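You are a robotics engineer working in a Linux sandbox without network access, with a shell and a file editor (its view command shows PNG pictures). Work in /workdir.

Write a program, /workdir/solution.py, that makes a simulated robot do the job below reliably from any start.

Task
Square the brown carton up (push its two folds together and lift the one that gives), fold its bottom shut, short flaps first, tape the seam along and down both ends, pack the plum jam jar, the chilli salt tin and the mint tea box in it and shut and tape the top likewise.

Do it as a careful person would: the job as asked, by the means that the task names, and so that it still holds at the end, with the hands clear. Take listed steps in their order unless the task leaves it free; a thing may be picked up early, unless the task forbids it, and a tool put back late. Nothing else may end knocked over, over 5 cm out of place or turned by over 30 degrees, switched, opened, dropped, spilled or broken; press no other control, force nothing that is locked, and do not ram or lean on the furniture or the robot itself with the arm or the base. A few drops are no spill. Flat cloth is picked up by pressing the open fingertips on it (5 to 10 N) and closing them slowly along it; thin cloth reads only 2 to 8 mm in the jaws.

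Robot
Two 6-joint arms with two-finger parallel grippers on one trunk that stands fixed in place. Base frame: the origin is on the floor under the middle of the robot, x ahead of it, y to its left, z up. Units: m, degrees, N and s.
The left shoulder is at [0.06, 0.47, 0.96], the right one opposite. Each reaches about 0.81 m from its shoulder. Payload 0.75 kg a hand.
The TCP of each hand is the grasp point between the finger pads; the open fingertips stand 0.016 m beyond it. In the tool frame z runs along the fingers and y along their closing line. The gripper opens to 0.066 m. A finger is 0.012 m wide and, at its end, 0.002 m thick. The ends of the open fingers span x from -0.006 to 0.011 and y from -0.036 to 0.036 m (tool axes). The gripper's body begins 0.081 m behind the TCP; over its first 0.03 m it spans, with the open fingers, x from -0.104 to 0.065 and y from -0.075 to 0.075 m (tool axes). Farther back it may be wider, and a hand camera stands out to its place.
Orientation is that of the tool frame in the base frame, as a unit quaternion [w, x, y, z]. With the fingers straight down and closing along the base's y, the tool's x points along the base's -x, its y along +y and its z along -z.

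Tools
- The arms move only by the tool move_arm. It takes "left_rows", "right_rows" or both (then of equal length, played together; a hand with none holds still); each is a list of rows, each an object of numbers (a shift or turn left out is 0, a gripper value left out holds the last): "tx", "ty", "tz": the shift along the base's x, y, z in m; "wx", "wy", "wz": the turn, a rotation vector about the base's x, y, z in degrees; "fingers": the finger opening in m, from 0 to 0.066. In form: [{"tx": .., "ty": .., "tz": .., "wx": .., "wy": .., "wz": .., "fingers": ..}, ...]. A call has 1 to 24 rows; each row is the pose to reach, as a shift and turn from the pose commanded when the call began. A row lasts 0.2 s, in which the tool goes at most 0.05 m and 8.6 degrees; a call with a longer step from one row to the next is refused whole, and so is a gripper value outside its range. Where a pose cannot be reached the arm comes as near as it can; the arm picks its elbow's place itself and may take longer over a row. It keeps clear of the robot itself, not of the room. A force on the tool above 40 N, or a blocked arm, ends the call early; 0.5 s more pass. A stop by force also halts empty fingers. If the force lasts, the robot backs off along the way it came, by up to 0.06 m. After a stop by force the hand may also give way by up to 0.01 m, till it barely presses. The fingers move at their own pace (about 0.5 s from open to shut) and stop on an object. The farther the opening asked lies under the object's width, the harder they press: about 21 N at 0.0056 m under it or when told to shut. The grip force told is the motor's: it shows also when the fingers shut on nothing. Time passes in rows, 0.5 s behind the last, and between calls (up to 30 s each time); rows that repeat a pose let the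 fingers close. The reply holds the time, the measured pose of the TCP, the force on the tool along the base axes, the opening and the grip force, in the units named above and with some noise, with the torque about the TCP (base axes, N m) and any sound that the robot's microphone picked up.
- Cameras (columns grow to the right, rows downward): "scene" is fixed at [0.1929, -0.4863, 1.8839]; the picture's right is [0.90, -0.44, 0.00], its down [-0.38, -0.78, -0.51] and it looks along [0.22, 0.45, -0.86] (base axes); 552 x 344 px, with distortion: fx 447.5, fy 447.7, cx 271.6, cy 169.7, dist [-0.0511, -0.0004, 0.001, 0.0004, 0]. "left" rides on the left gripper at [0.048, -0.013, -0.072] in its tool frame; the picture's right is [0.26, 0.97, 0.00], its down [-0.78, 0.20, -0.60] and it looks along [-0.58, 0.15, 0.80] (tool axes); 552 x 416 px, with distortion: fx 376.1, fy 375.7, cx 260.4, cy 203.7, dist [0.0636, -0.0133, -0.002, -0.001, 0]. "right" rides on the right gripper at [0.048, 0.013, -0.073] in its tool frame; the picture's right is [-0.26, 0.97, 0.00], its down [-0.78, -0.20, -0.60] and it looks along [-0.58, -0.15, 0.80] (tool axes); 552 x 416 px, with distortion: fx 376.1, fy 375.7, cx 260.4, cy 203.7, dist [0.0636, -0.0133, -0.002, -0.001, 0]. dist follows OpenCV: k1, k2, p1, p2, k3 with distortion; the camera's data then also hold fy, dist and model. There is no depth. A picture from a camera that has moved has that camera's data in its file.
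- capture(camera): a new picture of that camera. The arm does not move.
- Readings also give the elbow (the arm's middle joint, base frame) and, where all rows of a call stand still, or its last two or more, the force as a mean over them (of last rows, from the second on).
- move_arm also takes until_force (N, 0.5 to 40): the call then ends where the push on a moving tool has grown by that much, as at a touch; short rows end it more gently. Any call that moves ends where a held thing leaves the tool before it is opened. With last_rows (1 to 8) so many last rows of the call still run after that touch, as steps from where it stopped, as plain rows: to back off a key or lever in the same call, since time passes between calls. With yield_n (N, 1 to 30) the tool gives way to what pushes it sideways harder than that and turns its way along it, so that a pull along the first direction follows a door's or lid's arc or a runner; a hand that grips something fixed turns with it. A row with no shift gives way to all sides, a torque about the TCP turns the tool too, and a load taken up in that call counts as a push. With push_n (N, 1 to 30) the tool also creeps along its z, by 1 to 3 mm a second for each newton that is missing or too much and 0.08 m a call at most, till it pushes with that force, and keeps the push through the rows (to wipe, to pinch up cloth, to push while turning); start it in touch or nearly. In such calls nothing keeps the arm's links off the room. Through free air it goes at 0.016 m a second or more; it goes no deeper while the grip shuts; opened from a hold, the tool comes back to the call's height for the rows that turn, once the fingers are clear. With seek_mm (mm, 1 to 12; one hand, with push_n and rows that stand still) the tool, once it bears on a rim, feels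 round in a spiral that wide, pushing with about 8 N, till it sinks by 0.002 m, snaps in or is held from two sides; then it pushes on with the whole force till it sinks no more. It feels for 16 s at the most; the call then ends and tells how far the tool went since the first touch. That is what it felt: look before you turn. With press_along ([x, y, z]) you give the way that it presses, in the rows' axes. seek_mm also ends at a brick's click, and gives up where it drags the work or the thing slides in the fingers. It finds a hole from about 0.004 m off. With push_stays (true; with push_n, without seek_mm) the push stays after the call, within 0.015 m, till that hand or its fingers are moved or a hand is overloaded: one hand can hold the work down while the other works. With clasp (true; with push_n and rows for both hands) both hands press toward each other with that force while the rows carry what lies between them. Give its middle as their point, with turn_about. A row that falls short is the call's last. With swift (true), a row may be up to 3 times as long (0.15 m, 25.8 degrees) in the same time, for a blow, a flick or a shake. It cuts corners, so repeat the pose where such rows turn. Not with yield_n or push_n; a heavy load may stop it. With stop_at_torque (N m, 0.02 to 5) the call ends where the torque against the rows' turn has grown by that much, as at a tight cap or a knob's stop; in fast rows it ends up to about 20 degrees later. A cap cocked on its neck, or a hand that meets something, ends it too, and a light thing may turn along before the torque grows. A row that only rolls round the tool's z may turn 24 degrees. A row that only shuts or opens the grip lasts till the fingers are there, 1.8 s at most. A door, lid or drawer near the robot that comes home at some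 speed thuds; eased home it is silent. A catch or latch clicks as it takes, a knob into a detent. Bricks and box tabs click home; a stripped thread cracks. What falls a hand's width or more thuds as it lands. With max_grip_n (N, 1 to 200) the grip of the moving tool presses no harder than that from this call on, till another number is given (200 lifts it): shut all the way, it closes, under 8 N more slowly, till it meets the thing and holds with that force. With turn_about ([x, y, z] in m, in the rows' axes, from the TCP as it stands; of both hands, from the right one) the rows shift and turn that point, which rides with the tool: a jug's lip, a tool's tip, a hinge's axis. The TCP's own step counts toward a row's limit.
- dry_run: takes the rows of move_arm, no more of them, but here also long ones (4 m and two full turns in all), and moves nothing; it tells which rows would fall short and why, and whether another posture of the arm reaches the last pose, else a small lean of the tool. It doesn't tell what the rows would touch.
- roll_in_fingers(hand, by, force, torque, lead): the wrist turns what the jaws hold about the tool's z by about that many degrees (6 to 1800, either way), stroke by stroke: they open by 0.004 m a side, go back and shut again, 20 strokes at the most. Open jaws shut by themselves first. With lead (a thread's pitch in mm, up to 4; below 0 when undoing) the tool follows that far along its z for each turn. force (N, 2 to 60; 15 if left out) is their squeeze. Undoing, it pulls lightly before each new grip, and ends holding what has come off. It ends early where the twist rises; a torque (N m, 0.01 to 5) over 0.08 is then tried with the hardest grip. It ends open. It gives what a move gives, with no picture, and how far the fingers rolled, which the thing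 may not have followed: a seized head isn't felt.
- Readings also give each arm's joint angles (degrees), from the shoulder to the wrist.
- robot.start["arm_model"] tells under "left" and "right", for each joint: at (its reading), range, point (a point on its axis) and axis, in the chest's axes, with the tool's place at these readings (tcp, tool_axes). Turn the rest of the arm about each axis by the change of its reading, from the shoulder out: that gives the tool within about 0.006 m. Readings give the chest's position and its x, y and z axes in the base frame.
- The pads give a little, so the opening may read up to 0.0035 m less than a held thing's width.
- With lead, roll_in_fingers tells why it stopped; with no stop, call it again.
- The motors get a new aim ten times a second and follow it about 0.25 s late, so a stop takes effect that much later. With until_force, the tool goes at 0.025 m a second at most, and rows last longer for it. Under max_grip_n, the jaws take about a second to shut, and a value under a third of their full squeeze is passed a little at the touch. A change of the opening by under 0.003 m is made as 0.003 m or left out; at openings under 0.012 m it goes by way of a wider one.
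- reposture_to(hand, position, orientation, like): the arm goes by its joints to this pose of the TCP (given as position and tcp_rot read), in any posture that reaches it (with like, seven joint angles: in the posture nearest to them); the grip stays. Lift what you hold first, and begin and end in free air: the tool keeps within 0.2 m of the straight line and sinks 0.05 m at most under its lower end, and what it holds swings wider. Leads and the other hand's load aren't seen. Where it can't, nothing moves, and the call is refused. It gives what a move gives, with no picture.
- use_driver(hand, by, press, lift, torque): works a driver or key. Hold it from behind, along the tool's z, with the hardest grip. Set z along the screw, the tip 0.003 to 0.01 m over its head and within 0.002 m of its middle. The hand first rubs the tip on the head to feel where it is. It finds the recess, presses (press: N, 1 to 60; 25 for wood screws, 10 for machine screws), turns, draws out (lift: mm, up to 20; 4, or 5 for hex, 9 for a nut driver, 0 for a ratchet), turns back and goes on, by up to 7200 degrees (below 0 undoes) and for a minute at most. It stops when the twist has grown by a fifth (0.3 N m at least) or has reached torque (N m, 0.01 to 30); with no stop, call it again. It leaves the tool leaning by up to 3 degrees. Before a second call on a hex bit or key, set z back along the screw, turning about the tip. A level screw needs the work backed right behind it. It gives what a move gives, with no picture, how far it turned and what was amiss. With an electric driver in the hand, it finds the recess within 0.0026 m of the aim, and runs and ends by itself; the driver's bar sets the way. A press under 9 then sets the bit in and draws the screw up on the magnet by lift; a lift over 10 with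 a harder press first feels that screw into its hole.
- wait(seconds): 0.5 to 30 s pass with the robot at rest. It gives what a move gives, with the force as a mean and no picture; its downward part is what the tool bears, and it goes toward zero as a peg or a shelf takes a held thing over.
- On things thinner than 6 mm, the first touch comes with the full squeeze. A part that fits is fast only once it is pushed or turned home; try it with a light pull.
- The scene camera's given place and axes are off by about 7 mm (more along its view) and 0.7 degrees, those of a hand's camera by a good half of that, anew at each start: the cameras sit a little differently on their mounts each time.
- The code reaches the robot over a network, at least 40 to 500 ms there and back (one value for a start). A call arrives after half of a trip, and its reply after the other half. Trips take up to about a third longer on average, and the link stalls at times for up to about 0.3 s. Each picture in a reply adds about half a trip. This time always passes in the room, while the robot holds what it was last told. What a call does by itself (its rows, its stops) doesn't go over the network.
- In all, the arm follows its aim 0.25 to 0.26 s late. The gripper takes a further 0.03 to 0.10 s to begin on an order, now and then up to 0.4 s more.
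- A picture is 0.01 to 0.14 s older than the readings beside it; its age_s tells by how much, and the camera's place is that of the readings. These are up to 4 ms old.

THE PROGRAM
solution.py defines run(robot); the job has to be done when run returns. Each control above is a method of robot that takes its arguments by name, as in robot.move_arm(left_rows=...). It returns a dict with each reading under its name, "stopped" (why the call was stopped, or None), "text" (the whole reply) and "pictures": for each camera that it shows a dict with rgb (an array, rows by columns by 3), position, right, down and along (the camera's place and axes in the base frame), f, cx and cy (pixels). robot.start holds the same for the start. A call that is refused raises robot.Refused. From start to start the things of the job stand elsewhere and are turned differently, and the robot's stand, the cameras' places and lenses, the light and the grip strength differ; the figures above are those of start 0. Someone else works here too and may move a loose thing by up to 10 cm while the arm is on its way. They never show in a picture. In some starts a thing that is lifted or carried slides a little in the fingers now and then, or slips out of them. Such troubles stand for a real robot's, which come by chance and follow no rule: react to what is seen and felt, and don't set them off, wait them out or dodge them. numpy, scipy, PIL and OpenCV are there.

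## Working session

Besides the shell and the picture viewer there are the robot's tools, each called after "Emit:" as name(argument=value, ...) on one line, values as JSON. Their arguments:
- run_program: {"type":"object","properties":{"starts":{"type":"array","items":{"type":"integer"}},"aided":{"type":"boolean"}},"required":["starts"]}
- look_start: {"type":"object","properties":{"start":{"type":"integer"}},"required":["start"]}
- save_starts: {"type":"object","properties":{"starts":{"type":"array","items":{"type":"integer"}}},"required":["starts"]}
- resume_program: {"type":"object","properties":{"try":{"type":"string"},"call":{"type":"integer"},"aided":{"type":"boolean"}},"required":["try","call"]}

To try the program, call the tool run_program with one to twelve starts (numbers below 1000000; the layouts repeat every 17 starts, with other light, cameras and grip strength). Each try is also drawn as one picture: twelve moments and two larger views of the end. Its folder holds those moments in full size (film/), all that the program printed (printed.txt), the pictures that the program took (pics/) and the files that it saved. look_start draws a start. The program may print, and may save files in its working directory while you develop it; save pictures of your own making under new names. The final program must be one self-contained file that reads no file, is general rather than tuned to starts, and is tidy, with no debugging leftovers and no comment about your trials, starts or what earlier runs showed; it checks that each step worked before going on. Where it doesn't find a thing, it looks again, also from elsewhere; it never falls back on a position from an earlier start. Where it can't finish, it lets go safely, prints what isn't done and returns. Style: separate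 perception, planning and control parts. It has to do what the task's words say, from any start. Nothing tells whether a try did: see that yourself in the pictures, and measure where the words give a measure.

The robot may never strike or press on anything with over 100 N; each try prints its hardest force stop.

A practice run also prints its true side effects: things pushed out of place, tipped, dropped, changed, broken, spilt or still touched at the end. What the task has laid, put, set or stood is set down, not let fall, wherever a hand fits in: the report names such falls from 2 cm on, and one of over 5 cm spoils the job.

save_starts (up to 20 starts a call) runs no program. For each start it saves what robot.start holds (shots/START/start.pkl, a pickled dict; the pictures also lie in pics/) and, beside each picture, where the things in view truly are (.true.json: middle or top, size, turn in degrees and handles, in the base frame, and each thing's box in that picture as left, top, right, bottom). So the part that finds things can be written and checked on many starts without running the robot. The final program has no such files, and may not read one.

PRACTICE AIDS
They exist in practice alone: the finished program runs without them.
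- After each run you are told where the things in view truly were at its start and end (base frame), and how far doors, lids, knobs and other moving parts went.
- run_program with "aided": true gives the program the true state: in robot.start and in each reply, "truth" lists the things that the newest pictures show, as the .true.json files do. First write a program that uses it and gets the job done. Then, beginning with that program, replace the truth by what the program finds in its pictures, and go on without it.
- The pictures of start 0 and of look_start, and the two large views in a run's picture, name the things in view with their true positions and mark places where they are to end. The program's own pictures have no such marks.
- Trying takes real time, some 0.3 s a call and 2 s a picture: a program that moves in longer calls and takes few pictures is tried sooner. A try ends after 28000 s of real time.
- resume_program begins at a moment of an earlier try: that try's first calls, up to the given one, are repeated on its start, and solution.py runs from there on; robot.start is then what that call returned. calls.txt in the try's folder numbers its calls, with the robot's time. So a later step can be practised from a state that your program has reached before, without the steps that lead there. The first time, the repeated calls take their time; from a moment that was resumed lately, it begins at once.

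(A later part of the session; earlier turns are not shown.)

View /workdir/tmp/ends0.png

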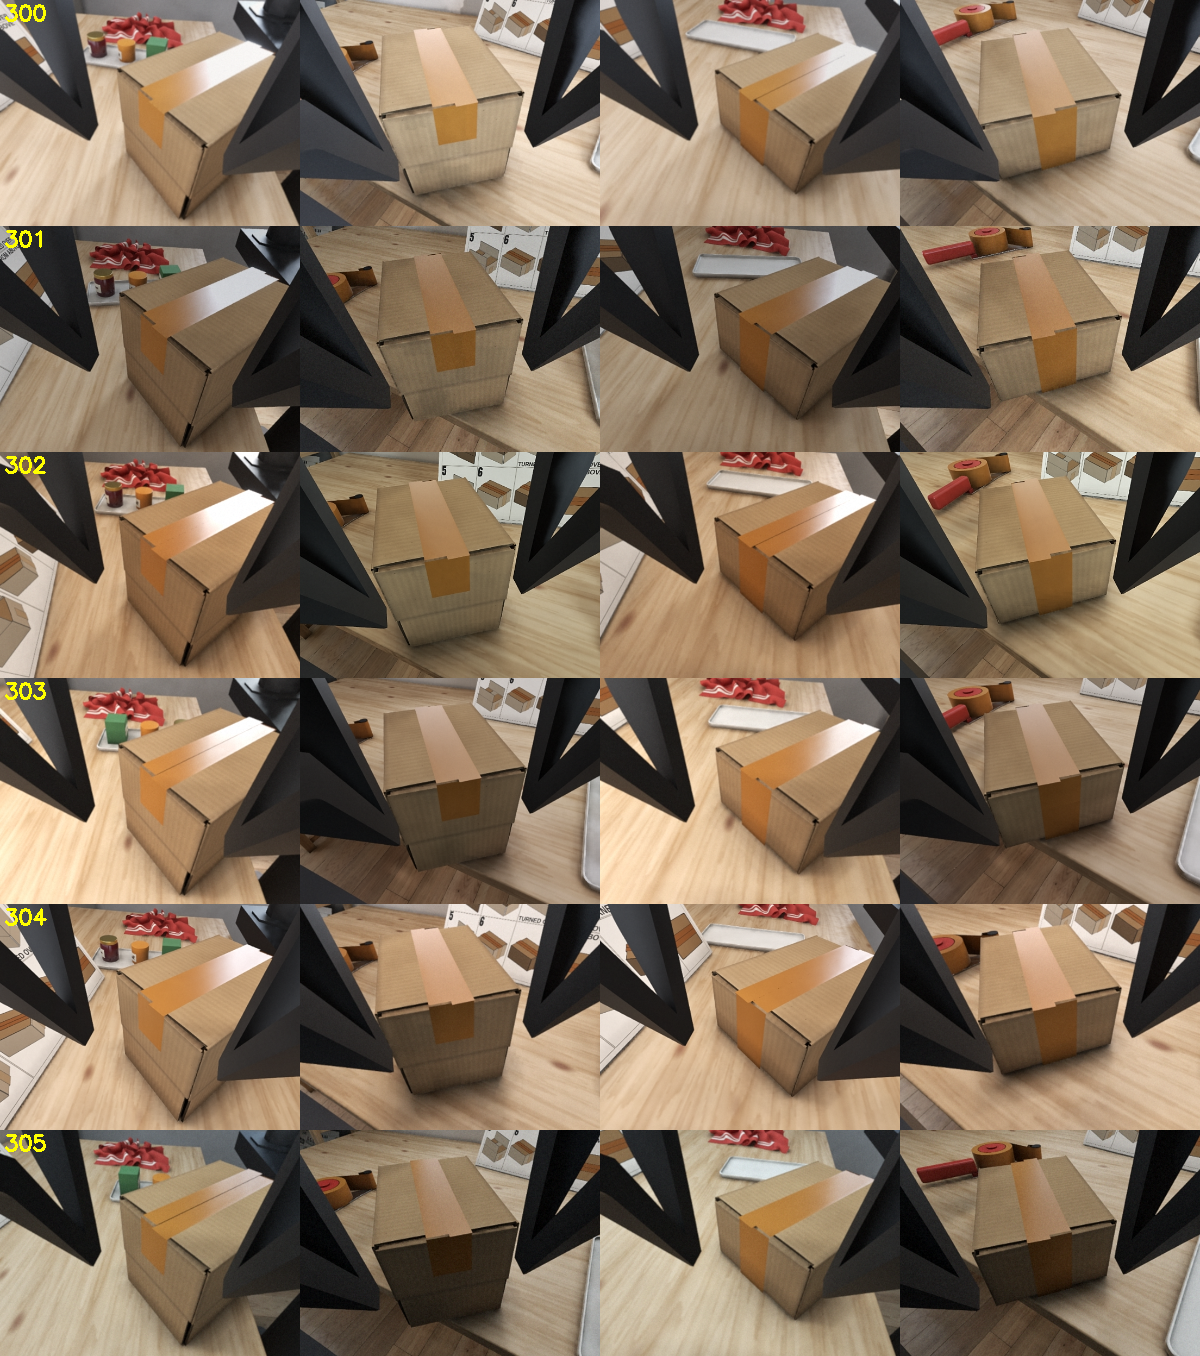

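View /workdir/tmp/ends1.png

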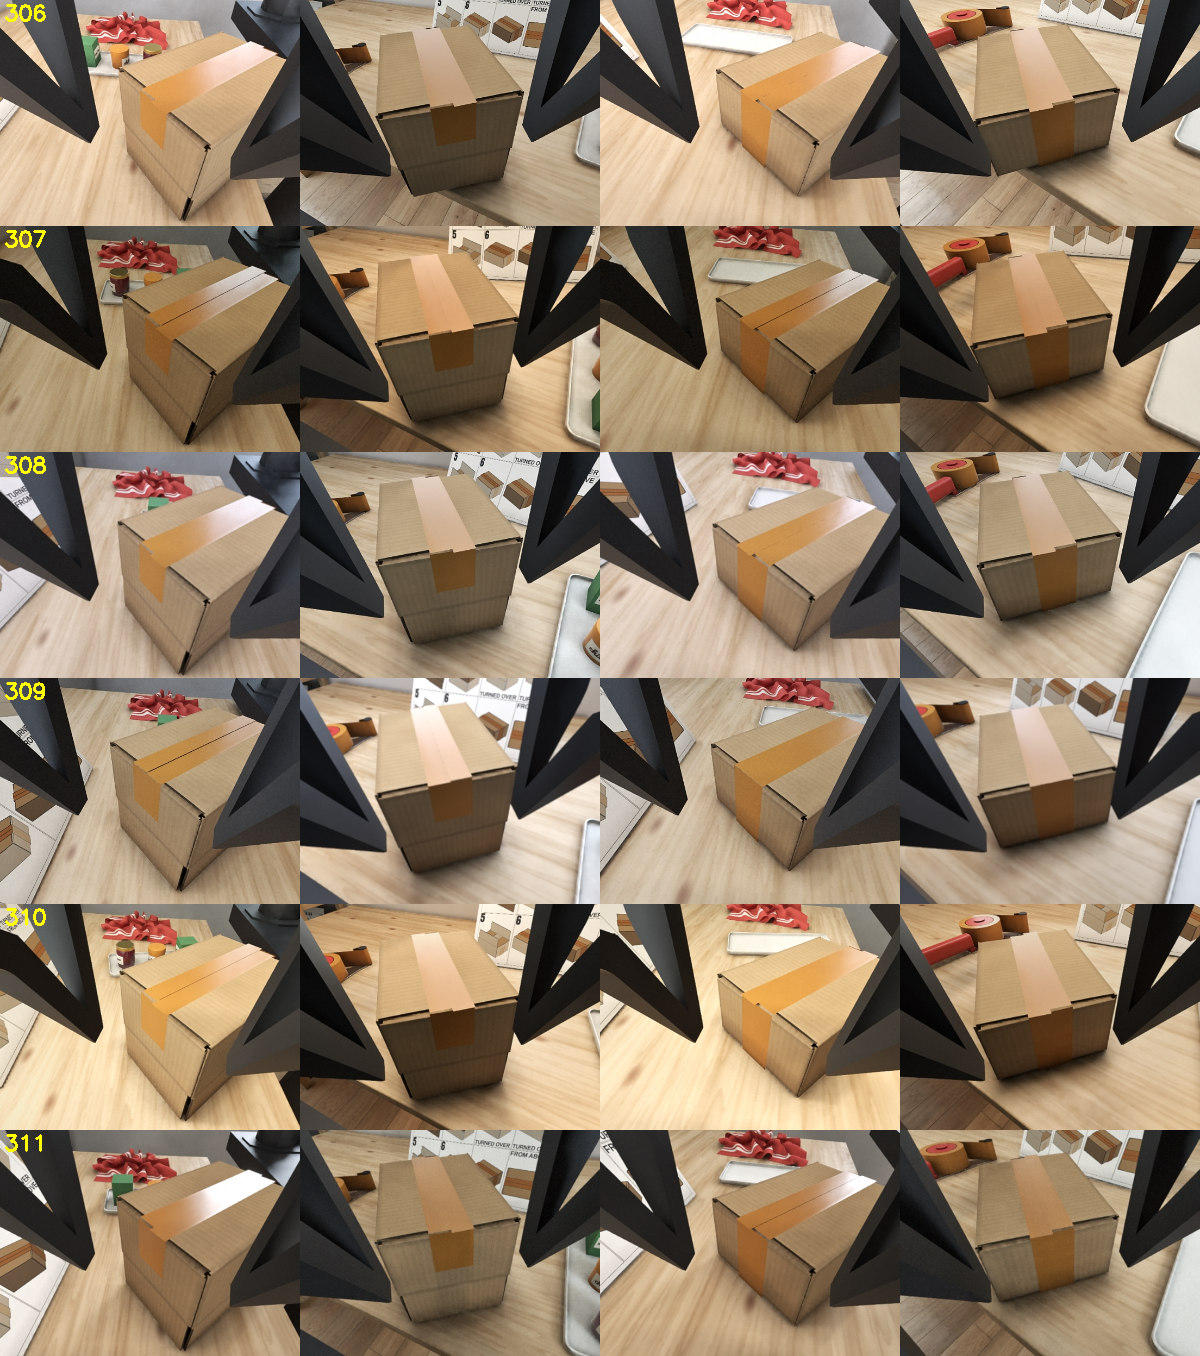

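View /workdir/tmp/finals.png

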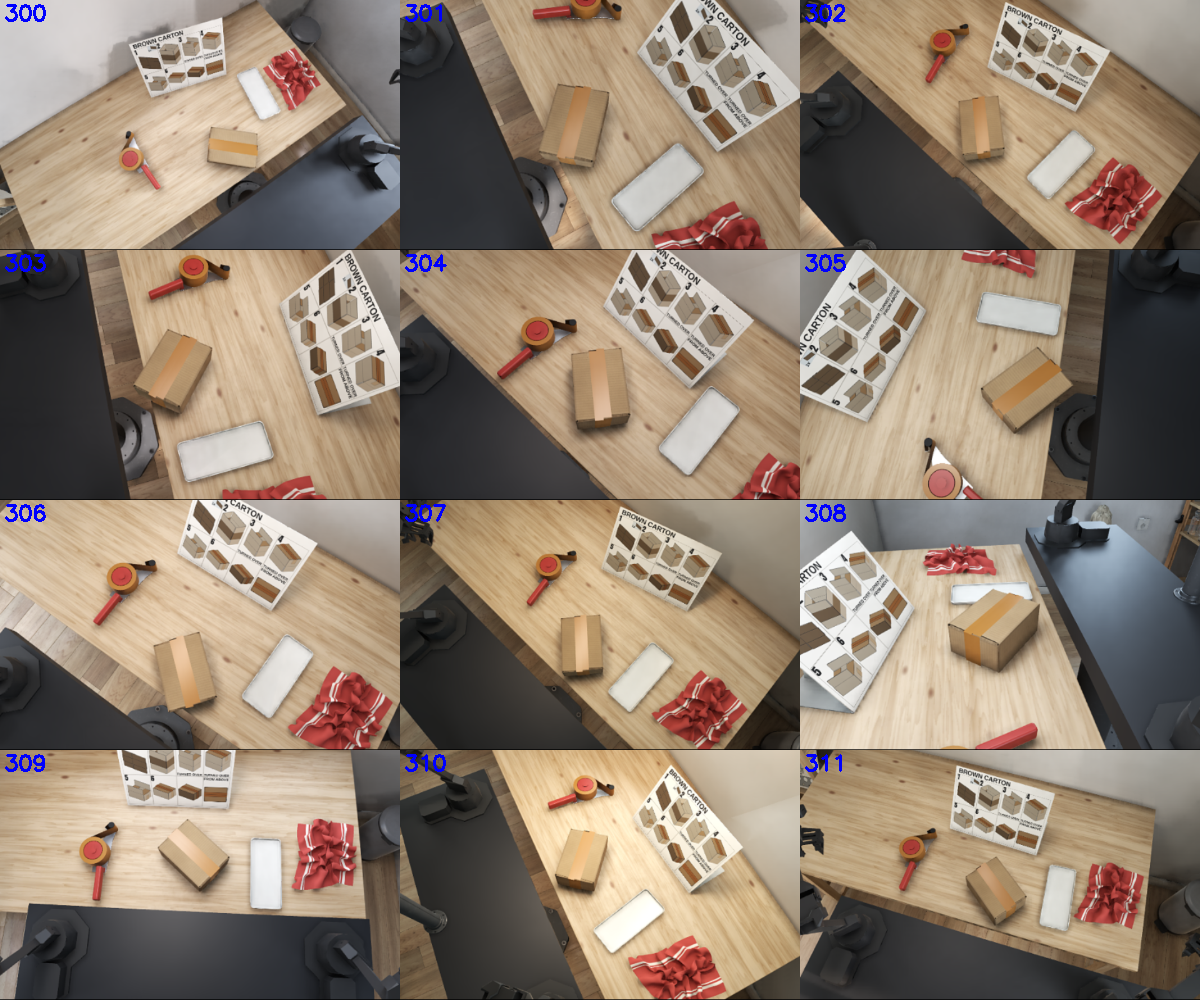

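Emit:
run_program(starts=[312,313,314,315,316,317,318,319,320,321,322,323])

```text
start 312: the program ran to its end; ended at 806 s after 496 calls; force stops 0; side effects: none; picture: runs/099_start312/film.png
truly, at the start (base frame, m): brown carton middle [0.365, 0.12, 0.742], turned -90.0 degrees; plum jam jar middle [0.478, -0.245, 0.775], turned 81.0 degrees; brown carton inside top [0.322, 0.12, 0.818], turned -90.0 degrees; chilli salt tin middle [0.389, -0.232, 0.77], turned 81.0 degrees; mint tea box middle [0.3, -0.219, 0.777], turned 81.0 degrees; brown carton back wall middle [0.364, -0.03, 0.751], turned to 178.0 degrees (shut 90.0, open 0.0); brown carton back bottom flap middle [0.278, -0.03, 0.751], turned to 0.0 degrees (shut 90.0, open 0.0); pantry tray middle [0.389, -0.232, 0.746], turned 81.0 degrees; brown carton left bottom flap middle [0.282, 0.15, 0.748], turned to 0.0 degrees (shut 90.0, open 0.0); brown carton front bottom flap middle [0.278, 0.12, 0.742], turned to 0.0 degrees (shut 90.0, open 0.0); brown carton left wall middle [0.365, 0.15, 0.748], turned to 2.0 degrees (shut 90.0, open 0.0); brown carton back top flap middle [0.451, -0.03, 0.751], turned to 0.0 degrees (shut 90.0, open 0.0); brown carton left top flap middle [0.447, 0.15, 0.748], turned to 0.0 degrees (shut 90.0, open 0.0); brown carton front top flap middle [0.451, 0.12, 0.742], turned to 0.0 degrees (shut 90.0, open 0.0); red tape gun middle [0.406, 0.4, 0.769], turned 0.0 degrees
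truly, at the end (base frame, m): brown carton middle [0.456, -0.041, 0.79], turned -134.0 degrees; tea towel middle [0.484, -0.501, 0.752], its own corners [[0.341, -0.362, 0.741], [0.36, -0.605, 0.741], [0.612, -0.628, 0.741], [0.609, -0.395, 0.741]], 48% lying open; red tape gun middle [0.411, 0.4, 0.769], turned -1.0 degrees
truly, parts that move: brown carton back wall turns from 90 (shut) to 0 (open) degrees: 178 at the start, 45 to 178 on the way, 92.6 at the end; brown carton back bottom flap turns from 90 (shut) to 0 (open) degrees: 0 at the start, 0 to 90 on the way, 90 at the end; brown carton left bottom flap turns from 90 (shut) to 0 (open) degrees: 0 at the start, -0.9 to 151.2 on the way, 89.7 at the end; brown carton front bottom flap turns from 90 (shut) to 0 (open) degrees: 0 at the start, -0.1 to 90.4 on the way, 90 at the end; brown carton left wall turns from 90 (shut) to 0 (open) degrees: 2 at the start, 2 to 135 on the way, 87.4 at the end; brown carton back top flap turns from 90 (shut) to 0 (open) degrees: 0 at the start, -44.8 to 90.3 on the way, 90.3 at the end; brown carton left top flap turns from 90 (shut) to 0 (open) degrees: 0 at the start, -52.9 to 110 on the way, 90 at the end; brown carton front top flap turns from 90 (shut) to 0 (open) degrees: 0 at the start, -54.6 to 89.8 on the way, 89.8 at the end
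The job is done.

start 313: the program ran to its end; ended at 723 s after 484 calls; force stops 0; side effects: none; picture: runs/099_start313/film.png
truly, at the start (base frame, m): plum jam jar middle [0.253, -0.251, 0.775], turned -114.0 degrees; brown carton inside top [0.348, 0.046, 0.818], turned -9.0 degrees; chilli salt tin middle [0.335, -0.288, 0.77], turned -114.0 degrees; mint tea box middle [0.418, -0.324, 0.777], turned -114.0 degrees; pantry tray middle [0.335, -0.288, 0.746], turned -114.0 degrees; brown carton left wall middle [0.325, 0.092, 0.748], turned to 2.0 degrees (shut 90.0, open 0.0); brown carton left top flap middle [0.338, 0.173, 0.748], turned to 0.0 degrees (shut 90.0, open 0.0); brown carton left bottom flap middle [0.312, 0.01, 0.748], turned to 0.0 degrees (shut 90.0, open 0.0); brown carton front top flap middle [0.368, 0.172, 0.742], turned to 0.0 degrees (shut 90.0, open 0.0); brown carton front bottom flap middle [0.342, 0.002, 0.742], turned to 0.0 degrees (shut 90.0, open 0.0); brown carton back wall middle [0.503, 0.064, 0.751], turned to 178.0 degrees (shut 90.0, open 0.0); brown carton back top flap middle [0.516, 0.149, 0.751], turned to 0.0 degrees (shut 90.0, open 0.0); brown carton back bottom flap middle [0.49, -0.021, 0.751], turned to 0.0 degrees (shut 90.0, open 0.0); red tape gun middle [0.331, 0.375, 0.769], turned 23.0 degrees; tea towel middle [0.434, -0.551, 0.752], its own corners [[0.291, -0.412, 0.741], [0.31, -0.655, 0.741], [0.562, -0.678, 0.741], [0.559, -0.445, 0.741]], 48% lying open
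truly, at the end (base frame, m): brown carton middle [0.442, -0.032, 0.79], turned -134.0 degrees; tea towel middle [0.434, -0.551, 0.752], its own corners [[0.291, -0.412, 0.741], [0.31, -0.655, 0.741], [0.562, -0.678, 0.741], [0.559, -0.445, 0.741]], 48% lying open; red tape gun middle [0.329, 0.376, 0.769], turned 22.0 degrees
truly, parts that move: brown carton left wall turns from 90 (shut) to 0 (open) degrees: 2 at the start, 2 to 135 on the way, 87.4 at the end; brown carton left top flap turns from 90 (shut) to 0 (open) degrees: 0 at the start, -55.7 to 107.1 on the way, 90 at the end; brown carton left bottom flap turns from 90 (shut) to 0 (open) degrees: 0 at the start, -1.2 to 152.6 on the way, 89.7 at the end; brown carton front top flap turns from 90 (shut) to 0 (open) degrees: 0 at the start, -55.6 to 90 on the way, 89.9 at the end; brown carton front bottom flap turns from 90 (shut) to 0 (open) degrees: 0 at the start, 0 to 90.4 on the way, 90 at the end; brown carton back wall turns from 90 (shut) to 0 (open) degrees: 178 at the start, 45 to 178 on the way, 92.6 at the end; brown carton back top flap turns from 90 (shut) to 0 (open) degrees: 0 at the start, -45.1 to 90.3 on the way, 90.3 at the end; brown carton back bottom flap turns from 90 (shut) to 0 (open) degrees: 0 at the start, 0 to 90 on the way, 90 at the end
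The job is done.

start 314: the program ran to its end; ended at 888 s after 500 calls; force stops 0; side effects: none; picture: runs/099_start314/film.png
truly, at the start (base frame, m): plum jam jar middle [0.368, -0.227, 0.775], turned -102.0 degrees; brown carton inside top [0.318, 0.139, 0.818], turned -109.0 degrees; chilli salt tin middle [0.456, -0.246, 0.77], turned -102.0 degrees; mint tea box middle [0.545, -0.264, 0.777], turned -102.0 degrees; brown carton left wall middle [0.368, 0.154, 0.748], turned to 2.0 degrees (shut 90.0, open 0.0); brown carton left bottom flap middle [0.29, 0.181, 0.748], turned to 0.0 degrees (shut 90.0, open 0.0); brown carton front bottom flap middle [0.277, 0.154, 0.742], turned to 0.0 degrees (shut 90.0, open 0.0); brown carton left top flap middle [0.446, 0.127, 0.748], turned to 0.0 degrees (shut 90.0, open 0.0); brown carton front top flap middle [0.44, 0.097, 0.742], turned to 0.0 degrees (shut 90.0, open 0.0); brown carton back wall middle [0.309, -0.016, 0.751], turned to 178.0 degrees (shut 90.0, open 0.0); brown carton back bottom flap middle [0.228, 0.012, 0.751], turned to 0.0 degrees (shut 90.0, open 0.0); brown carton back top flap middle [0.391, -0.045, 0.751], turned to 0.0 degrees (shut 90.0, open 0.0); pantry tray middle [0.456, -0.246, 0.746], turned -102.0 degrees; red tape gun middle [0.447, 0.44, 0.769], turned -22.0 degrees
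truly, at the end (base frame, m): brown carton middle [0.449, -0.039, 0.79], turned -135.0 degrees; tea towel middle [0.484, -0.5, 0.752], its own corners [[0.341, -0.361, 0.741], [0.36, -0.604, 0.741], [0.612, -0.627, 0.741], [0.609, -0.395, 0.741]], 48% lying open; red tape gun middle [0.45, 0.435, 0.769], turned -23.0 degrees
truly, parts that move: brown carton left wall turns from 90 (shut) to 0 (open) degrees: 2 at the start, 2 to 135 on the way, 87.4 at the end; brown carton left bottom flap turns from 90 (shut) to 0 (open) degrees: 0 at the start, -0.7 to 146.8 on the way, 89.7 at the end; brown carton front bottom flap turns from 90 (shut) to 0 (open) degrees: 0 at the start, 0 to 90.4 on the way, 89.9 at the end; brown carton left top flap turns from 90 (shut) to 0 (open) degrees: 0 at the start, -53.3 to 107.5 on the way, 90 at the end; brown carton front top flap turns from 90 (shut) to 0 (open) degrees: 0 at the start, -59.3 to 89.5 on the way, 89.4 at the end; brown carton back wall turns from 90 (shut) to 0 (open) degrees: 178 at the start, 45 to 178 on the way, 92.6 at the end; brown carton back bottom flap turns from 90 (shut) to 0 (open) degrees: 0 at the start, 0 to 89 on the way, 89 at the end; brown carton back top flap turns from 90 (shut) to 0 (open) degrees: 0 at the start, -45 to 90.3 on the way, 90.3 at the end
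The job is done.

start 315: the program ran to its end; ended at 870 s after 468 calls; force stops 0; side effects: none; picture: runs/099_start315/film.png
truly, at the start (base frame, m): brown carton middle [0.415, 0.07, 0.742], turned -90.0 degrees; plum jam jar middle [0.583, -0.303, 0.775], turned 97.0 degrees; brown carton inside top [0.372, 0.07, 0.818], turned -90.0 degrees; chilli salt tin middle [0.494, -0.313, 0.77], turned 97.0 degrees; mint tea box middle [0.404, -0.324, 0.777], turned 97.0 degrees; brown carton left bottom flap middle [0.332, 0.1, 0.748], turned to 0.0 degrees (shut 90.0, open 0.0); brown carton front bottom flap middle [0.328, 0.07, 0.742], turned to 0.0 degrees (shut 90.0, open 0.0); brown carton back bottom flap middle [0.328, -0.08, 0.751], turned to 0.0 degrees (shut 90.0, open 0.0); brown carton back wall middle [0.414, -0.08, 0.751], turned to 178.0 degrees (shut 90.0, open 0.0); brown carton left wall middle [0.415, 0.1, 0.748], turned to 2.0 degrees (shut 90.0, open 0.0); pantry tray middle [0.494, -0.313, 0.746], turned 97.0 degrees; brown carton back top flap middle [0.501, -0.08, 0.751], turned to 0.0 degrees (shut 90.0, open 0.0); brown carton left top flap middle [0.497, 0.1, 0.748], turned to 0.0 degrees (shut 90.0, open 0.0); brown carton front top flap middle [0.501, 0.07, 0.742], turned to 0.0 degrees (shut 90.0, open 0.0); red tape gun middle [0.456, 0.35, 0.769], turned 0.0 degrees
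truly, at the end (base frame, m): brown carton middle [0.463, -0.029, 0.79], turned -132.0 degrees; tea towel middle [0.534, -0.551, 0.752], its own corners [[0.391, -0.412, 0.741], [0.41, -0.655, 0.741], [0.662, -0.678, 0.741], [0.659, -0.445, 0.741]], 48% lying open
truly, parts that move: brown carton left bottom flap turns from 90 (shut) to 0 (open) degrees: 0 at the start, 0 to 150.2 on the way, 89.7 at the end; brown carton front bottom flap turns from 90 (shut) to 0 (open) degrees: 0 at the start, 0 to 90.4 on the way, 90 at the end; brown carton back bottom flap turns from 90 (shut) to 0 (open) degrees: 0 at the start, 0 to 90 on the way, 90 at the end; brown carton back wall turns from 90 (shut) to 0 (open) degrees: 178 at the start, 45 to 178 on the way, 92.6 at the end; brown carton left wall turns from 90 (shut) to 0 (open) degrees: 2 at the start, 2 to 135 on the way, 87.4 at the end; brown carton back top flap turns from 90 (shut) to 0 (open) degrees: 0 at the start, -47.7 to 90.3 on the way, 90.3 at the end; brown carton left top flap turns from 90 (shut) to 0 (open) degrees: 0 at the start, -53.2 to 110.1 on the way, 90 at the end; brown carton front top flap turns from 90 (shut) to 0 (open) degrees: 0 at the start, -48.9 to 89.8 on the way, 89.7 at the end
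The job is done.

start 316: the program ran to its end; ended at 786 s after 486 calls; force stops 0; side effects: none; picture: runs/099_start316/film.png
truly, at the start (base frame, m): plum jam jar middle [0.274, -0.305, 0.775], turned -83.0 degrees; brown carton inside top [0.354, 0.06, 0.818], turned -101.0 degrees; chilli salt tin middle [0.364, -0.293, 0.77], turned -83.0 degrees; mint tea box middle [0.453, -0.281, 0.777], turned -83.0 degrees; brown carton left bottom flap middle [0.32, 0.097, 0.748], turned to 0.0 degrees (shut 90.0, open 0.0); brown carton left wall middle [0.401, 0.081, 0.748], turned to 2.0 degrees (shut 90.0, open 0.0); brown carton front bottom flap middle [0.311, 0.068, 0.742], turned to 0.0 degrees (shut 90.0, open 0.0); pantry tray middle [0.364, -0.293, 0.746], turned -83.0 degrees; brown carton back bottom flap middle [0.282, -0.079, 0.751], turned to 0.0 degrees (shut 90.0, open 0.0); brown carton back wall middle [0.367, -0.095, 0.751], turned to 178.0 degrees (shut 90.0, open 0.0); brown carton left top flap middle [0.482, 0.066, 0.748], turned to 0.0 degrees (shut 90.0, open 0.0); brown carton front top flap middle [0.48, 0.035, 0.742], turned to 0.0 degrees (shut 90.0, open 0.0); brown carton right wall middle [0.361, -0.125, 0.744], turned to 2.0 degrees (shut 90.0, open 0.0); brown carton back top flap middle [0.451, -0.112, 0.751], turned to 0.0 degrees (shut 90.0, open 0.0); brown carton right top flap middle [0.442, -0.141, 0.744], turned to -0.0 degrees (shut 90.0, open 0.0); red tape gun middle [0.455, 0.326, 0.769], turned -3.0 degrees
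truly, at the end (base frame, m): brown carton middle [0.449, -0.031, 0.79], turned -131.0 degrees; tea towel middle [0.484, -0.551, 0.752], its own corners [[0.341, -0.412, 0.741], [0.36, -0.655, 0.741], [0.612, -0.678, 0.741], [0.609, -0.445, 0.741]], 48% lying open
truly, parts that move: brown carton left bottom flap turns from 90 (shut) to 0 (open) degrees: 0 at the start, 0 to 147.2 on the way, 89.7 at the end; brown carton left wall turns from 90 (shut) to 0 (open) degrees: 2 at the start, 2 to 135 on the way, 88.3 at the end; brown carton front bottom flap turns from 90 (shut) to 0 (open) degrees: 0 at the start, 0 to 90.4 on the way, 90 at the end; brown carton back bottom flap turns from 90 (shut) to 0 (open) degrees: 0 at the start, 0 to 90 on the way, 90 at the end; brown carton back wall turns from 90 (shut) to 0 (open) degrees: 178 at the start, 45 to 178 on the way, 91.7 at the end; brown carton left top flap turns from 90 (shut) to 0 (open) degrees: 0 at the start, -54.3 to 106.6 on the way, 90 at the end; brown carton front top flap turns from 90 (shut) to 0 (open) degrees: 0 at the start, -54 to 90.2 on the way, 90.1 at the end; brown carton right wall turns from 90 (shut) to 0 (open) degrees: 2 at the start, 2 to 92.4 on the way, 88.3 at the end
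The job is done.

start 317: the program ran to its end; ended at 700 s after 464 calls; force stops 0; side effects: none; picture: runs/099_start317/film.png
truly, at the start (base frame, m): brown carton middle [0.471, 0.203, 0.742], turned -92.0 degrees; plum jam jar middle [0.646, -0.296, 0.775], turned 81.0 degrees; brown carton inside top [0.429, 0.205, 0.818], turned -92.0 degrees; chilli salt tin middle [0.557, -0.282, 0.77], turned 81.0 degrees; mint tea box middle [0.468, -0.268, 0.777], turned 81.0 degrees; brown carton back bottom flap middle [0.38, 0.056, 0.751], turned to 0.0 degrees (shut 90.0, open 0.0); brown carton front bottom flap middle [0.385, 0.206, 0.742], turned to 0.0 degrees (shut 90.0, open 0.0); brown carton left bottom flap middle [0.39, 0.236, 0.748], turned to 0.0 degrees (shut 90.0, open 0.0); brown carton back wall middle [0.466, 0.053, 0.751], turned to 178.0 degrees (shut 90.0, open 0.0); brown carton left wall middle [0.472, 0.233, 0.748], turned to 2.0 degrees (shut 90.0, open 0.0); brown carton back top flap middle [0.553, 0.05, 0.751], turned to 0.0 degrees (shut 90.0, open 0.0); tea towel middle [0.534, -0.501, 0.752], its own corners [[0.391, -0.362, 0.741], [0.41, -0.605, 0.741], [0.662, -0.628, 0.741], [0.659, -0.395, 0.741]], 48% lying open; brown carton left top flap middle [0.555, 0.23, 0.748], turned to 0.0 degrees (shut 90.0, open 0.0); brown carton front top flap middle [0.558, 0.2, 0.742], turned to 0.0 degrees (shut 90.0, open 0.0)
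truly, at the end (base frame, m): brown carton middle [0.452, -0.029, 0.79], turned -131.0 degrees; tea towel middle [0.534, -0.501, 0.752], its own corners [[0.391, -0.362, 0.741], [0.41, -0.605, 0.741], [0.662, -0.628, 0.741], [0.659, -0.395, 0.741]], 48% lying open
truly, parts that move: brown carton back bottom flap turns from 90 (shut) to 0 (open) degrees: 0 at the start, 0 to 90.4 on the way, 90 at the end; brown carton front bottom flap turns from 90 (shut) to 0 (open) degrees: 0 at the start, 0 to 90.4 on the way, 90 at the end; brown carton left bottom flap turns from 90 (shut) to 0 (open) degrees: 0 at the start, -0.7 to 153.2 on the way, 89.7 at the end; brown carton back wall turns from 90 (shut) to 0 (open) degrees: 178 at the start, 45 to 178 on the way, 92.6 at the end; brown carton left wall turns from 90 (shut) to 0 (open) degrees: 2 at the start, 2 to 135 on the way, 87.4 at the end; brown carton back top flap turns from 90 (shut) to 0 (open) degrees: 0 at the start, -47.1 to 90.3 on the way, 90.3 at the end; brown carton left top flap turns from 90 (shut) to 0 (open) degrees: 0 at the start, -53.8 to 110.4 on the way, 90 at the end; brown carton front top flap turns from 90 (shut) to 0 (open) degrees: 0 at the start, -48 to 90.3 on the way, 90.2 at the end
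The job is done.

start 318: the program ran to its end; ended at 923 s after 571 calls; force stops 0; side effects: none; picture: runs/099_start318/film.png
truly, at the start (base frame, m): brown carton middle [0.457, 0.08, 0.742], turned -90.0 degrees; plum jam jar middle [0.616, -0.231, 0.775], turned 102.0 degrees; brown carton inside top [0.415, 0.08, 0.818], turned -90.0 degrees; chilli salt tin middle [0.528, -0.25, 0.77], turned 102.0 degrees; mint tea box middle [0.44, -0.268, 0.777], turned 102.0 degrees; pantry tray middle [0.528, -0.25, 0.746], turned 102.0 degrees; brown carton right wall middle [0.457, -0.1, 0.744], turned to 2.0 degrees (shut 90.0, open 0.0); brown carton left bottom flap middle [0.374, 0.11, 0.748], turned to 0.0 degrees (shut 90.0, open 0.0); brown carton back bottom flap middle [0.371, -0.07, 0.751], turned to 0.0 degrees (shut 90.0, open 0.0); brown carton back wall middle [0.457, -0.07, 0.751], turned to 178.0 degrees (shut 90.0, open 0.0); brown carton front bottom flap middle [0.37, 0.08, 0.742], turned to 0.0 degrees (shut 90.0, open 0.0); brown carton right top flap middle [0.539, -0.1, 0.744], turned to -0.0 degrees (shut 90.0, open 0.0); brown carton left wall middle [0.457, 0.11, 0.748], turned to 2.0 degrees (shut 90.0, open 0.0); brown carton back top flap middle [0.543, -0.07, 0.751], turned to 0.0 degrees (shut 90.0, open 0.0); brown carton left top flap middle [0.539, 0.11, 0.748], turned to 0.0 degrees (shut 90.0, open 0.0); brown carton front top flap middle [0.543, 0.08, 0.742], turned to 0.0 degrees (shut 90.0, open 0.0)
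truly, at the end (base frame, m): brown carton middle [0.454, -0.031, 0.79], turned -131.0 degrees
truly, parts that move: brown carton right wall turns from 90 (shut) to 0 (open) degrees: 2 at the start, 2 to 92.4 on the way, 87.4 at the end; brown carton left bottom flap turns from 90 (shut) to 0 (open) degrees: 0 at the start, -0.6 to 152.4 on the way, 89.7 at the end; brown carton back bottom flap turns from 90 (shut) to 0 (open) degrees: 0 at the start, 0 to 90.4 on the way, 90 at the end; brown carton back wall turns from 90 (shut) to 0 (open) degrees: 178 at the start, 45 to 178 on the way, 92.6 at the end; brown carton front bottom flap turns from 90 (shut) to 0 (open) degrees: 0 at the start, 0 to 90.5 on the way, 90 at the end; brown carton right top flap turns from 90 (shut) to 0 (open) degrees: -0 at the start, -50.3 to 104.7 on the way, 90 at the end; brown carton left wall turns from 90 (shut) to 0 (open) degrees: 2 at the start, 2 to 135 on the way, 87.4 at the end; brown carton back top flap turns from 90 (shut) to 0 (open) degrees: 0 at the start, -45.9 to 90.3 on the way, 90.3 at the end
Trouble in shutting and taping its top: tape is lacking at the far end.
The job is done.

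start 319: the program ran to its end; ended at 833 s after 484 calls; force stops 0; side effects: none; picture: runs/099_start319/film.png
truly, at the start (base frame, m): brown carton middle [0.419, 0.06, 0.742], turned -113.0 degrees; plum jam jar middle [0.592, -0.313, 0.775], turned 86.0 degrees; brown carton inside top [0.38, 0.076, 0.818], turned -113.0 degrees; chilli salt tin middle [0.502, -0.307, 0.77], turned 86.0 degrees; mint tea box middle [0.412, -0.301, 0.777], turned 86.0 degrees; brown carton left bottom flap middle [0.355, 0.12, 0.748], turned to 0.0 degrees (shut 90.0, open 0.0); brown carton front bottom flap middle [0.34, 0.094, 0.742], turned to 0.0 degrees (shut 90.0, open 0.0); brown carton left wall middle [0.431, 0.087, 0.748], turned to 2.0 degrees (shut 90.0, open 0.0); brown carton back bottom flap middle [0.281, -0.044, 0.751], turned to 0.0 degrees (shut 90.0, open 0.0); brown carton back wall middle [0.36, -0.078, 0.751], turned to 178.0 degrees (shut 90.0, open 0.0); brown carton left top flap middle [0.507, 0.055, 0.748], turned to 0.0 degrees (shut 90.0, open 0.0); brown carton front top flap middle [0.498, 0.025, 0.742], turned to 0.0 degrees (shut 90.0, open 0.0); brown carton right top flap middle [0.424, -0.138, 0.744], turned to -0.0 degrees (shut 90.0, open 0.0); brown carton back top flap middle [0.439, -0.112, 0.751], turned to 0.0 degrees (shut 90.0, open 0.0); pantry tray middle [0.502, -0.307, 0.746], turned 86.0 degrees; red tape gun middle [0.532, 0.385, 0.769], turned 18.0 degrees
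truly, at the end (base frame, m): brown carton middle [0.458, -0.034, 0.79], turned -131.0 degrees; tea towel middle [0.534, -0.551, 0.752], its own corners [[0.391, -0.412, 0.741], [0.41, -0.655, 0.741], [0.662, -0.678, 0.741], [0.659, -0.445, 0.741]], 48% lying open
truly, parts that move: brown carton left bottom flap turns from 90 (shut) to 0 (open) degrees: 0 at the start, -0.9 to 154.1 on the way, 89.7 at the end; brown carton front bottom flap turns from 90 (shut) to 0 (open) degrees: 0 at the start, 0 to 90.5 on the way, 90 at the end; brown carton left wall turns from 90 (shut) to 0 (open) degrees: 2 at the start, 2 to 135 on the way, 87.4 at the end; brown carton back bottom flap turns from 90 (shut) to 0 (open) degrees: 0 at the start, 0 to 90.2 on the way, 90 at the end; brown carton back wall turns from 90 (shut) to 0 (open) degrees: 178 at the start, 45 to 178 on the way, 92.6 at the end; brown carton left top flap turns from 90 (shut) to 0 (open) degrees: 0 at the start, -53.7 to 109.5 on the way, 90 at the end; brown carton front top flap turns from 90 (shut) to 0 (open) degrees: 0 at the start, -54.8 to 89.7 on the way, 89.6 at the end; brown carton right top flap turns from 90 (shut) to 0 (open) degrees: -0 at the start, -51.5 to 105.2 on the way, 90 at the end
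The job is done.

start 320: the program ran to its end; ended at 701 s after 474 calls; force stops 0; side effects: none; picture: runs/099_start320/film.png
truly, at the start (base frame, m): brown carton middle [0.445, 0.096, 0.742], turned -83.0 degrees; plum jam jar middle [0.391, -0.254, 0.775], turned -90.0 degrees; brown carton inside top [0.403, 0.091, 0.818], turned -83.0 degrees; chilli salt tin middle [0.481, -0.255, 0.77], turned -90.0 degrees; mint tea box middle [0.571, -0.255, 0.777], turned -90.0 degrees; brown carton back bottom flap middle [0.379, -0.064, 0.751], turned to 0.0 degrees (shut 90.0, open 0.0); brown carton left bottom flap middle [0.359, 0.115, 0.748], turned to 0.0 degrees (shut 90.0, open 0.0); brown carton back wall middle [0.464, -0.052, 0.751], turned to 178.0 degrees (shut 90.0, open 0.0); brown carton front bottom flap middle [0.359, 0.085, 0.742], turned to 0.0 degrees (shut 90.0, open 0.0); pantry tray middle [0.481, -0.255, 0.746], turned -90.0 degrees; brown carton left wall middle [0.441, 0.126, 0.748], turned to 2.0 degrees (shut 90.0, open 0.0); brown carton back top flap middle [0.55, -0.041, 0.751], turned to 0.0 degrees (shut 90.0, open 0.0); brown carton left top flap middle [0.523, 0.137, 0.748], turned to 0.0 degrees (shut 90.0, open 0.0); brown carton front top flap middle [0.531, 0.107, 0.742], turned to 0.0 degrees (shut 90.0, open 0.0)
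truly, at the end (base frame, m): brown carton middle [0.453, -0.027, 0.79], turned -131.0 degrees
truly, parts that move: brown carton back bottom flap turns from 90 (shut) to 0 (open) degrees: 0 at the start, 0 to 90.4 on the way, 90.1 at the end; brown carton left bottom flap turns from 90 (shut) to 0 (open) degrees: 0 at the start, 0 to 147.4 on the way, 89.7 at the end; brown carton back wall turns from 90 (shut) to 0 (open) degrees: 178 at the start, 45 to 178 on the way, 92.5 at the end; brown carton front bottom flap turns from 90 (shut) to 0 (open) degrees: 0 at the start, 0 to 90.4 on the way, 90 at the end; brown carton left wall turns from 90 (shut) to 0 (open) degrees: 2 at the start, 2 to 135 on the way, 87.5 at the end; brown carton back top flap turns from 90 (shut) to 0 (open) degrees: 0 at the start, -46.9 to 90.3 on the way, 90.3 at the end; brown carton left top flap turns from 90 (shut) to 0 (open) degrees: 0 at the start, -49.9 to 106.7 on the way, 90 at the end; brown carton front top flap turns from 90 (shut) to 0 (open) degrees: 0 at the start, -46.5 to 90.3 on the way, 90.2 at the end
The job is done.

start 321: the program ran to its end; ended at 931 s after 499 calls; force stops 0; side effects: none; picture: runs/099_start321/film.png
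truly, at the start (base frame, m): plum jam jar middle [0.612, -0.292, 0.775], turned 90.0 degrees; brown carton inside top [0.329, 0.074, 0.818], turned -11.0 degrees; chilli salt tin middle [0.522, -0.292, 0.77], turned 90.0 degrees; mint tea box middle [0.432, -0.292, 0.777], turned 90.0 degrees; pantry tray middle [0.522, -0.292, 0.746], turned 90.0 degrees; brown carton left wall middle [0.308, 0.121, 0.748], turned to 2.0 degrees (shut 90.0, open 0.0); brown carton left bottom flap middle [0.292, 0.04, 0.748], turned to 0.0 degrees (shut 90.0, open 0.0); brown carton front bottom flap middle [0.321, 0.031, 0.742], turned to 0.0 degrees (shut 90.0, open 0.0); brown carton left top flap middle [0.323, 0.202, 0.748], turned to 0.0 degrees (shut 90.0, open 0.0); brown carton front top flap middle [0.353, 0.201, 0.742], turned to 0.0 degrees (shut 90.0, open 0.0); tea towel middle [0.484, -0.601, 0.752], its own corners [[0.341, -0.462, 0.741], [0.36, -0.705, 0.741], [0.612, -0.728, 0.741], [0.609, -0.495, 0.741]], 48% lying open; red tape gun middle [0.369, 0.291, 0.769], turned -2.0 degrees; brown carton back wall middle [0.485, 0.088, 0.751], turned to 178.0 degrees (shut 90.0, open 0.0); brown carton back bottom flap middle [0.469, 0.004, 0.751], turned to 0.0 degrees (shut 90.0, open 0.0); brown carton back top flap middle [0.5, 0.173, 0.751], turned to 0.0 degrees (shut 90.0, open 0.0)
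truly, at the end (base frame, m): brown carton middle [0.456, -0.032, 0.79], turned -130.0 degrees; tea towel middle [0.484, -0.601, 0.752], its own corners [[0.341, -0.462, 0.741], [0.36, -0.705, 0.741], [0.612, -0.728, 0.741], [0.609, -0.495, 0.741]], 48% lying open
truly, parts that move: brown carton left wall turns from 90 (shut) to 0 (open) degrees: 2 at the start, 2 to 135 on the way, 87.4 at the end; brown carton left bottom flap turns from 90 (shut) to 0 (open) degrees: 0 at the start, -0.7 to 151.9 on the way, 89.7 at the end; brown carton front bottom flap turns from 90 (shut) to 0 (open) degrees: 0 at the start, 0 to 90.4 on the way, 90 at the end; brown carton left top flap turns from 90 (shut) to 0 (open) degrees: 0 at the start, -53 to 108.9 on the way, 90 at the end; brown carton front top flap turns from 90 (shut) to 0 (open) degrees: 0 at the start, -50.7 to 90.3 on the way, 90.2 at the end; brown carton back wall turns from 90 (shut) to 0 (open) degrees: 178 at the start, 45 to 178 on the way, 92.6 at the end; brown carton back bottom flap turns from 90 (shut) to 0 (open) degrees: 0 at the start, 0 to 90.4 on the way, 90.1 at the end; brown carton back top flap turns from 90 (shut) to 0 (open) degrees: 0 at the start, -45.6 to 90.3 on the way, 90.3 at the end
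The job is done.

start 322: the program ran to its end; ended at 865 s after 501 calls; force stops 0; side effects: none; picture: runs/099_start322/film.png
truly, at the start (base frame, m): brown carton middle [0.414, 0.085, 0.742], turned -90.0 degrees; plum jam jar middle [0.371, -0.257, 0.775], turned -91.0 degrees; brown carton inside top [0.372, 0.085, 0.818], turned -90.0 degrees; chilli salt tin middle [0.461, -0.258, 0.77], turned -91.0 degrees; mint tea box middle [0.55, -0.259, 0.777], turned -91.0 degrees; brown carton left bottom flap middle [0.332, 0.116, 0.748], turned to 0.0 degrees (shut 90.0, open 0.0); brown carton front bottom flap middle [0.328, 0.086, 0.742], turned to 0.0 degrees (shut 90.0, open 0.0); brown carton left wall middle [0.414, 0.115, 0.748], turned to 2.0 degrees (shut 90.0, open 0.0); brown carton back bottom flap middle [0.327, -0.064, 0.751], turned to 0.0 degrees (shut 90.0, open 0.0); brown carton left top flap middle [0.497, 0.115, 0.748], turned to 0.0 degrees (shut 90.0, open 0.0); brown carton back wall middle [0.414, -0.065, 0.751], turned to 178.0 degrees (shut 90.0, open 0.0); brown carton front top flap middle [0.5, 0.085, 0.742], turned to 0.0 degrees (shut 90.0, open 0.0); brown carton back top flap middle [0.5, -0.065, 0.751], turned to 0.0 degrees (shut 90.0, open 0.0); pantry tray middle [0.461, -0.258, 0.746], turned -91.0 degrees; red tape gun middle [0.539, 0.337, 0.769], turned -25.0 degrees
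truly, at the end (base frame, m): brown carton middle [0.447, -0.023, 0.79], turned -128.0 degrees
truly, parts that move: brown carton left bottom flap turns from 90 (shut) to 0 (open) degrees: 0 at the start, -0.7 to 154 on the way, 89.7 at the end; brown carton front bottom flap turns from 90 (shut) to 0 (open) degrees: 0 at the start, 0 to 90.7 on the way, 90 at the end; brown carton left wall turns from 90 (shut) to 0 (open) degrees: 2 at the start, 2 to 135 on the way, 89.8 at the end; brown carton back bottom flap turns from 90 (shut) to 0 (open) degrees: 0 at the start, -0.3 to 90 on the way, 90 at the end; brown carton left top flap turns from 90 (shut) to 0 (open) degrees: 0 at the start, -51.1 to 107 on the way, 90 at the end; brown carton back wall turns from 90 (shut) to 0 (open) degrees: 178 at the start, 45 to 178 on the way, 90.2 at the end; brown carton front top flap turns from 90 (shut) to 0 (open) degrees: 0 at the start, -56.1 to 90.3 on the way, 90.2 at the end; brown carton back top flap turns from 90 (shut) to 0 (open) degrees: 0 at the start, -43.4 to 90.3 on the way, 90.3 at the end
The job is done.

start 323: the program ran to its end; ended at 826 s after 477 calls; force stops 0; side effects: none; picture: runs/099_start323/film.png
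truly, at the start (base frame, m): brown carton middle [0.465, 0.12, 0.742], turned -90.0 degrees; plum jam jar middle [0.482, -0.24, 0.775], turned -94.0 degrees; brown carton inside top [0.422, 0.12, 0.818], turned -90.0 degrees; chilli salt tin middle [0.572, -0.246, 0.77], turned -94.0 degrees; mint tea box middle [0.662, -0.252, 0.777], turned -94.0 degrees; brown carton left bottom flap middle [0.382, 0.15, 0.748], turned to 0.0 degrees (shut 90.0, open 0.0); brown carton front bottom flap middle [0.378, 0.12, 0.742], turned to 0.0 degrees (shut 90.0, open 0.0); brown carton left wall middle [0.465, 0.15, 0.748], turned to 2.0 degrees (shut 90.0, open 0.0); brown carton left top flap middle [0.547, 0.15, 0.748], turned to 0.0 degrees (shut 90.0, open 0.0); brown carton front top flap middle [0.551, 0.12, 0.742], turned to 0.0 degrees (shut 90.0, open 0.0); brown carton back bottom flap middle [0.378, -0.03, 0.751], turned to 0.0 degrees (shut 90.0, open 0.0); brown carton back wall middle [0.464, -0.03, 0.751], turned to 178.0 degrees (shut 90.0, open 0.0); brown carton back top flap middle [0.551, -0.03, 0.751], turned to 0.0 degrees (shut 90.0, open 0.0); red tape gun middle [0.506, 0.4, 0.769], turned 0.0 degrees; tea towel middle [0.584, -0.501, 0.752], its own corners [[0.441, -0.362, 0.741], [0.46, -0.605, 0.741], [0.712, -0.628, 0.741], [0.709, -0.395, 0.741]], 48% lying open
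truly, at the end (base frame, m): brown carton middle [0.457, -0.035, 0.79], turned -135.0 degrees
truly, parts that move: brown carton left bottom flap turns from 90 (shut) to 0 (open) degrees: 0 at the start, -0.5 to 153.6 on the way, 89.7 at the end; brown carton front bottom flap turns from 90 (shut) to 0 (open) degrees: 0 at the start, 0 to 90.5 on the way, 90 at the end; brown carton left wall turns from 90 (shut) to 0 (open) degrees: 2 at the start, 2 to 135 on the way, 87.4 at the end; brown carton left top flap turns from 90 (shut) to 0 (open) degrees: 0 at the start, -51.1 to 107 on the way, 90 at the end; brown carton front top flap turns from 90 (shut) to 0 (open) degrees: 0 at the start, -50 to 88.8 on the way, 88.7 at the end; brown carton back bottom flap turns from 90 (shut) to 0 (open) degrees: 0 at the start, 0 to 89.6 on the way, 89.6 at the end; brown carton back wall turns from 90 (shut) to 0 (open) degrees: 178 at the start, 45 to 178 on the way, 92.6 at the end; brown carton back top flap turns from 90 (shut) to 0 (open) degrees: 0 at the start, -49.1 to 90.3 on the way, 90.3 at the end
The job is done.
```

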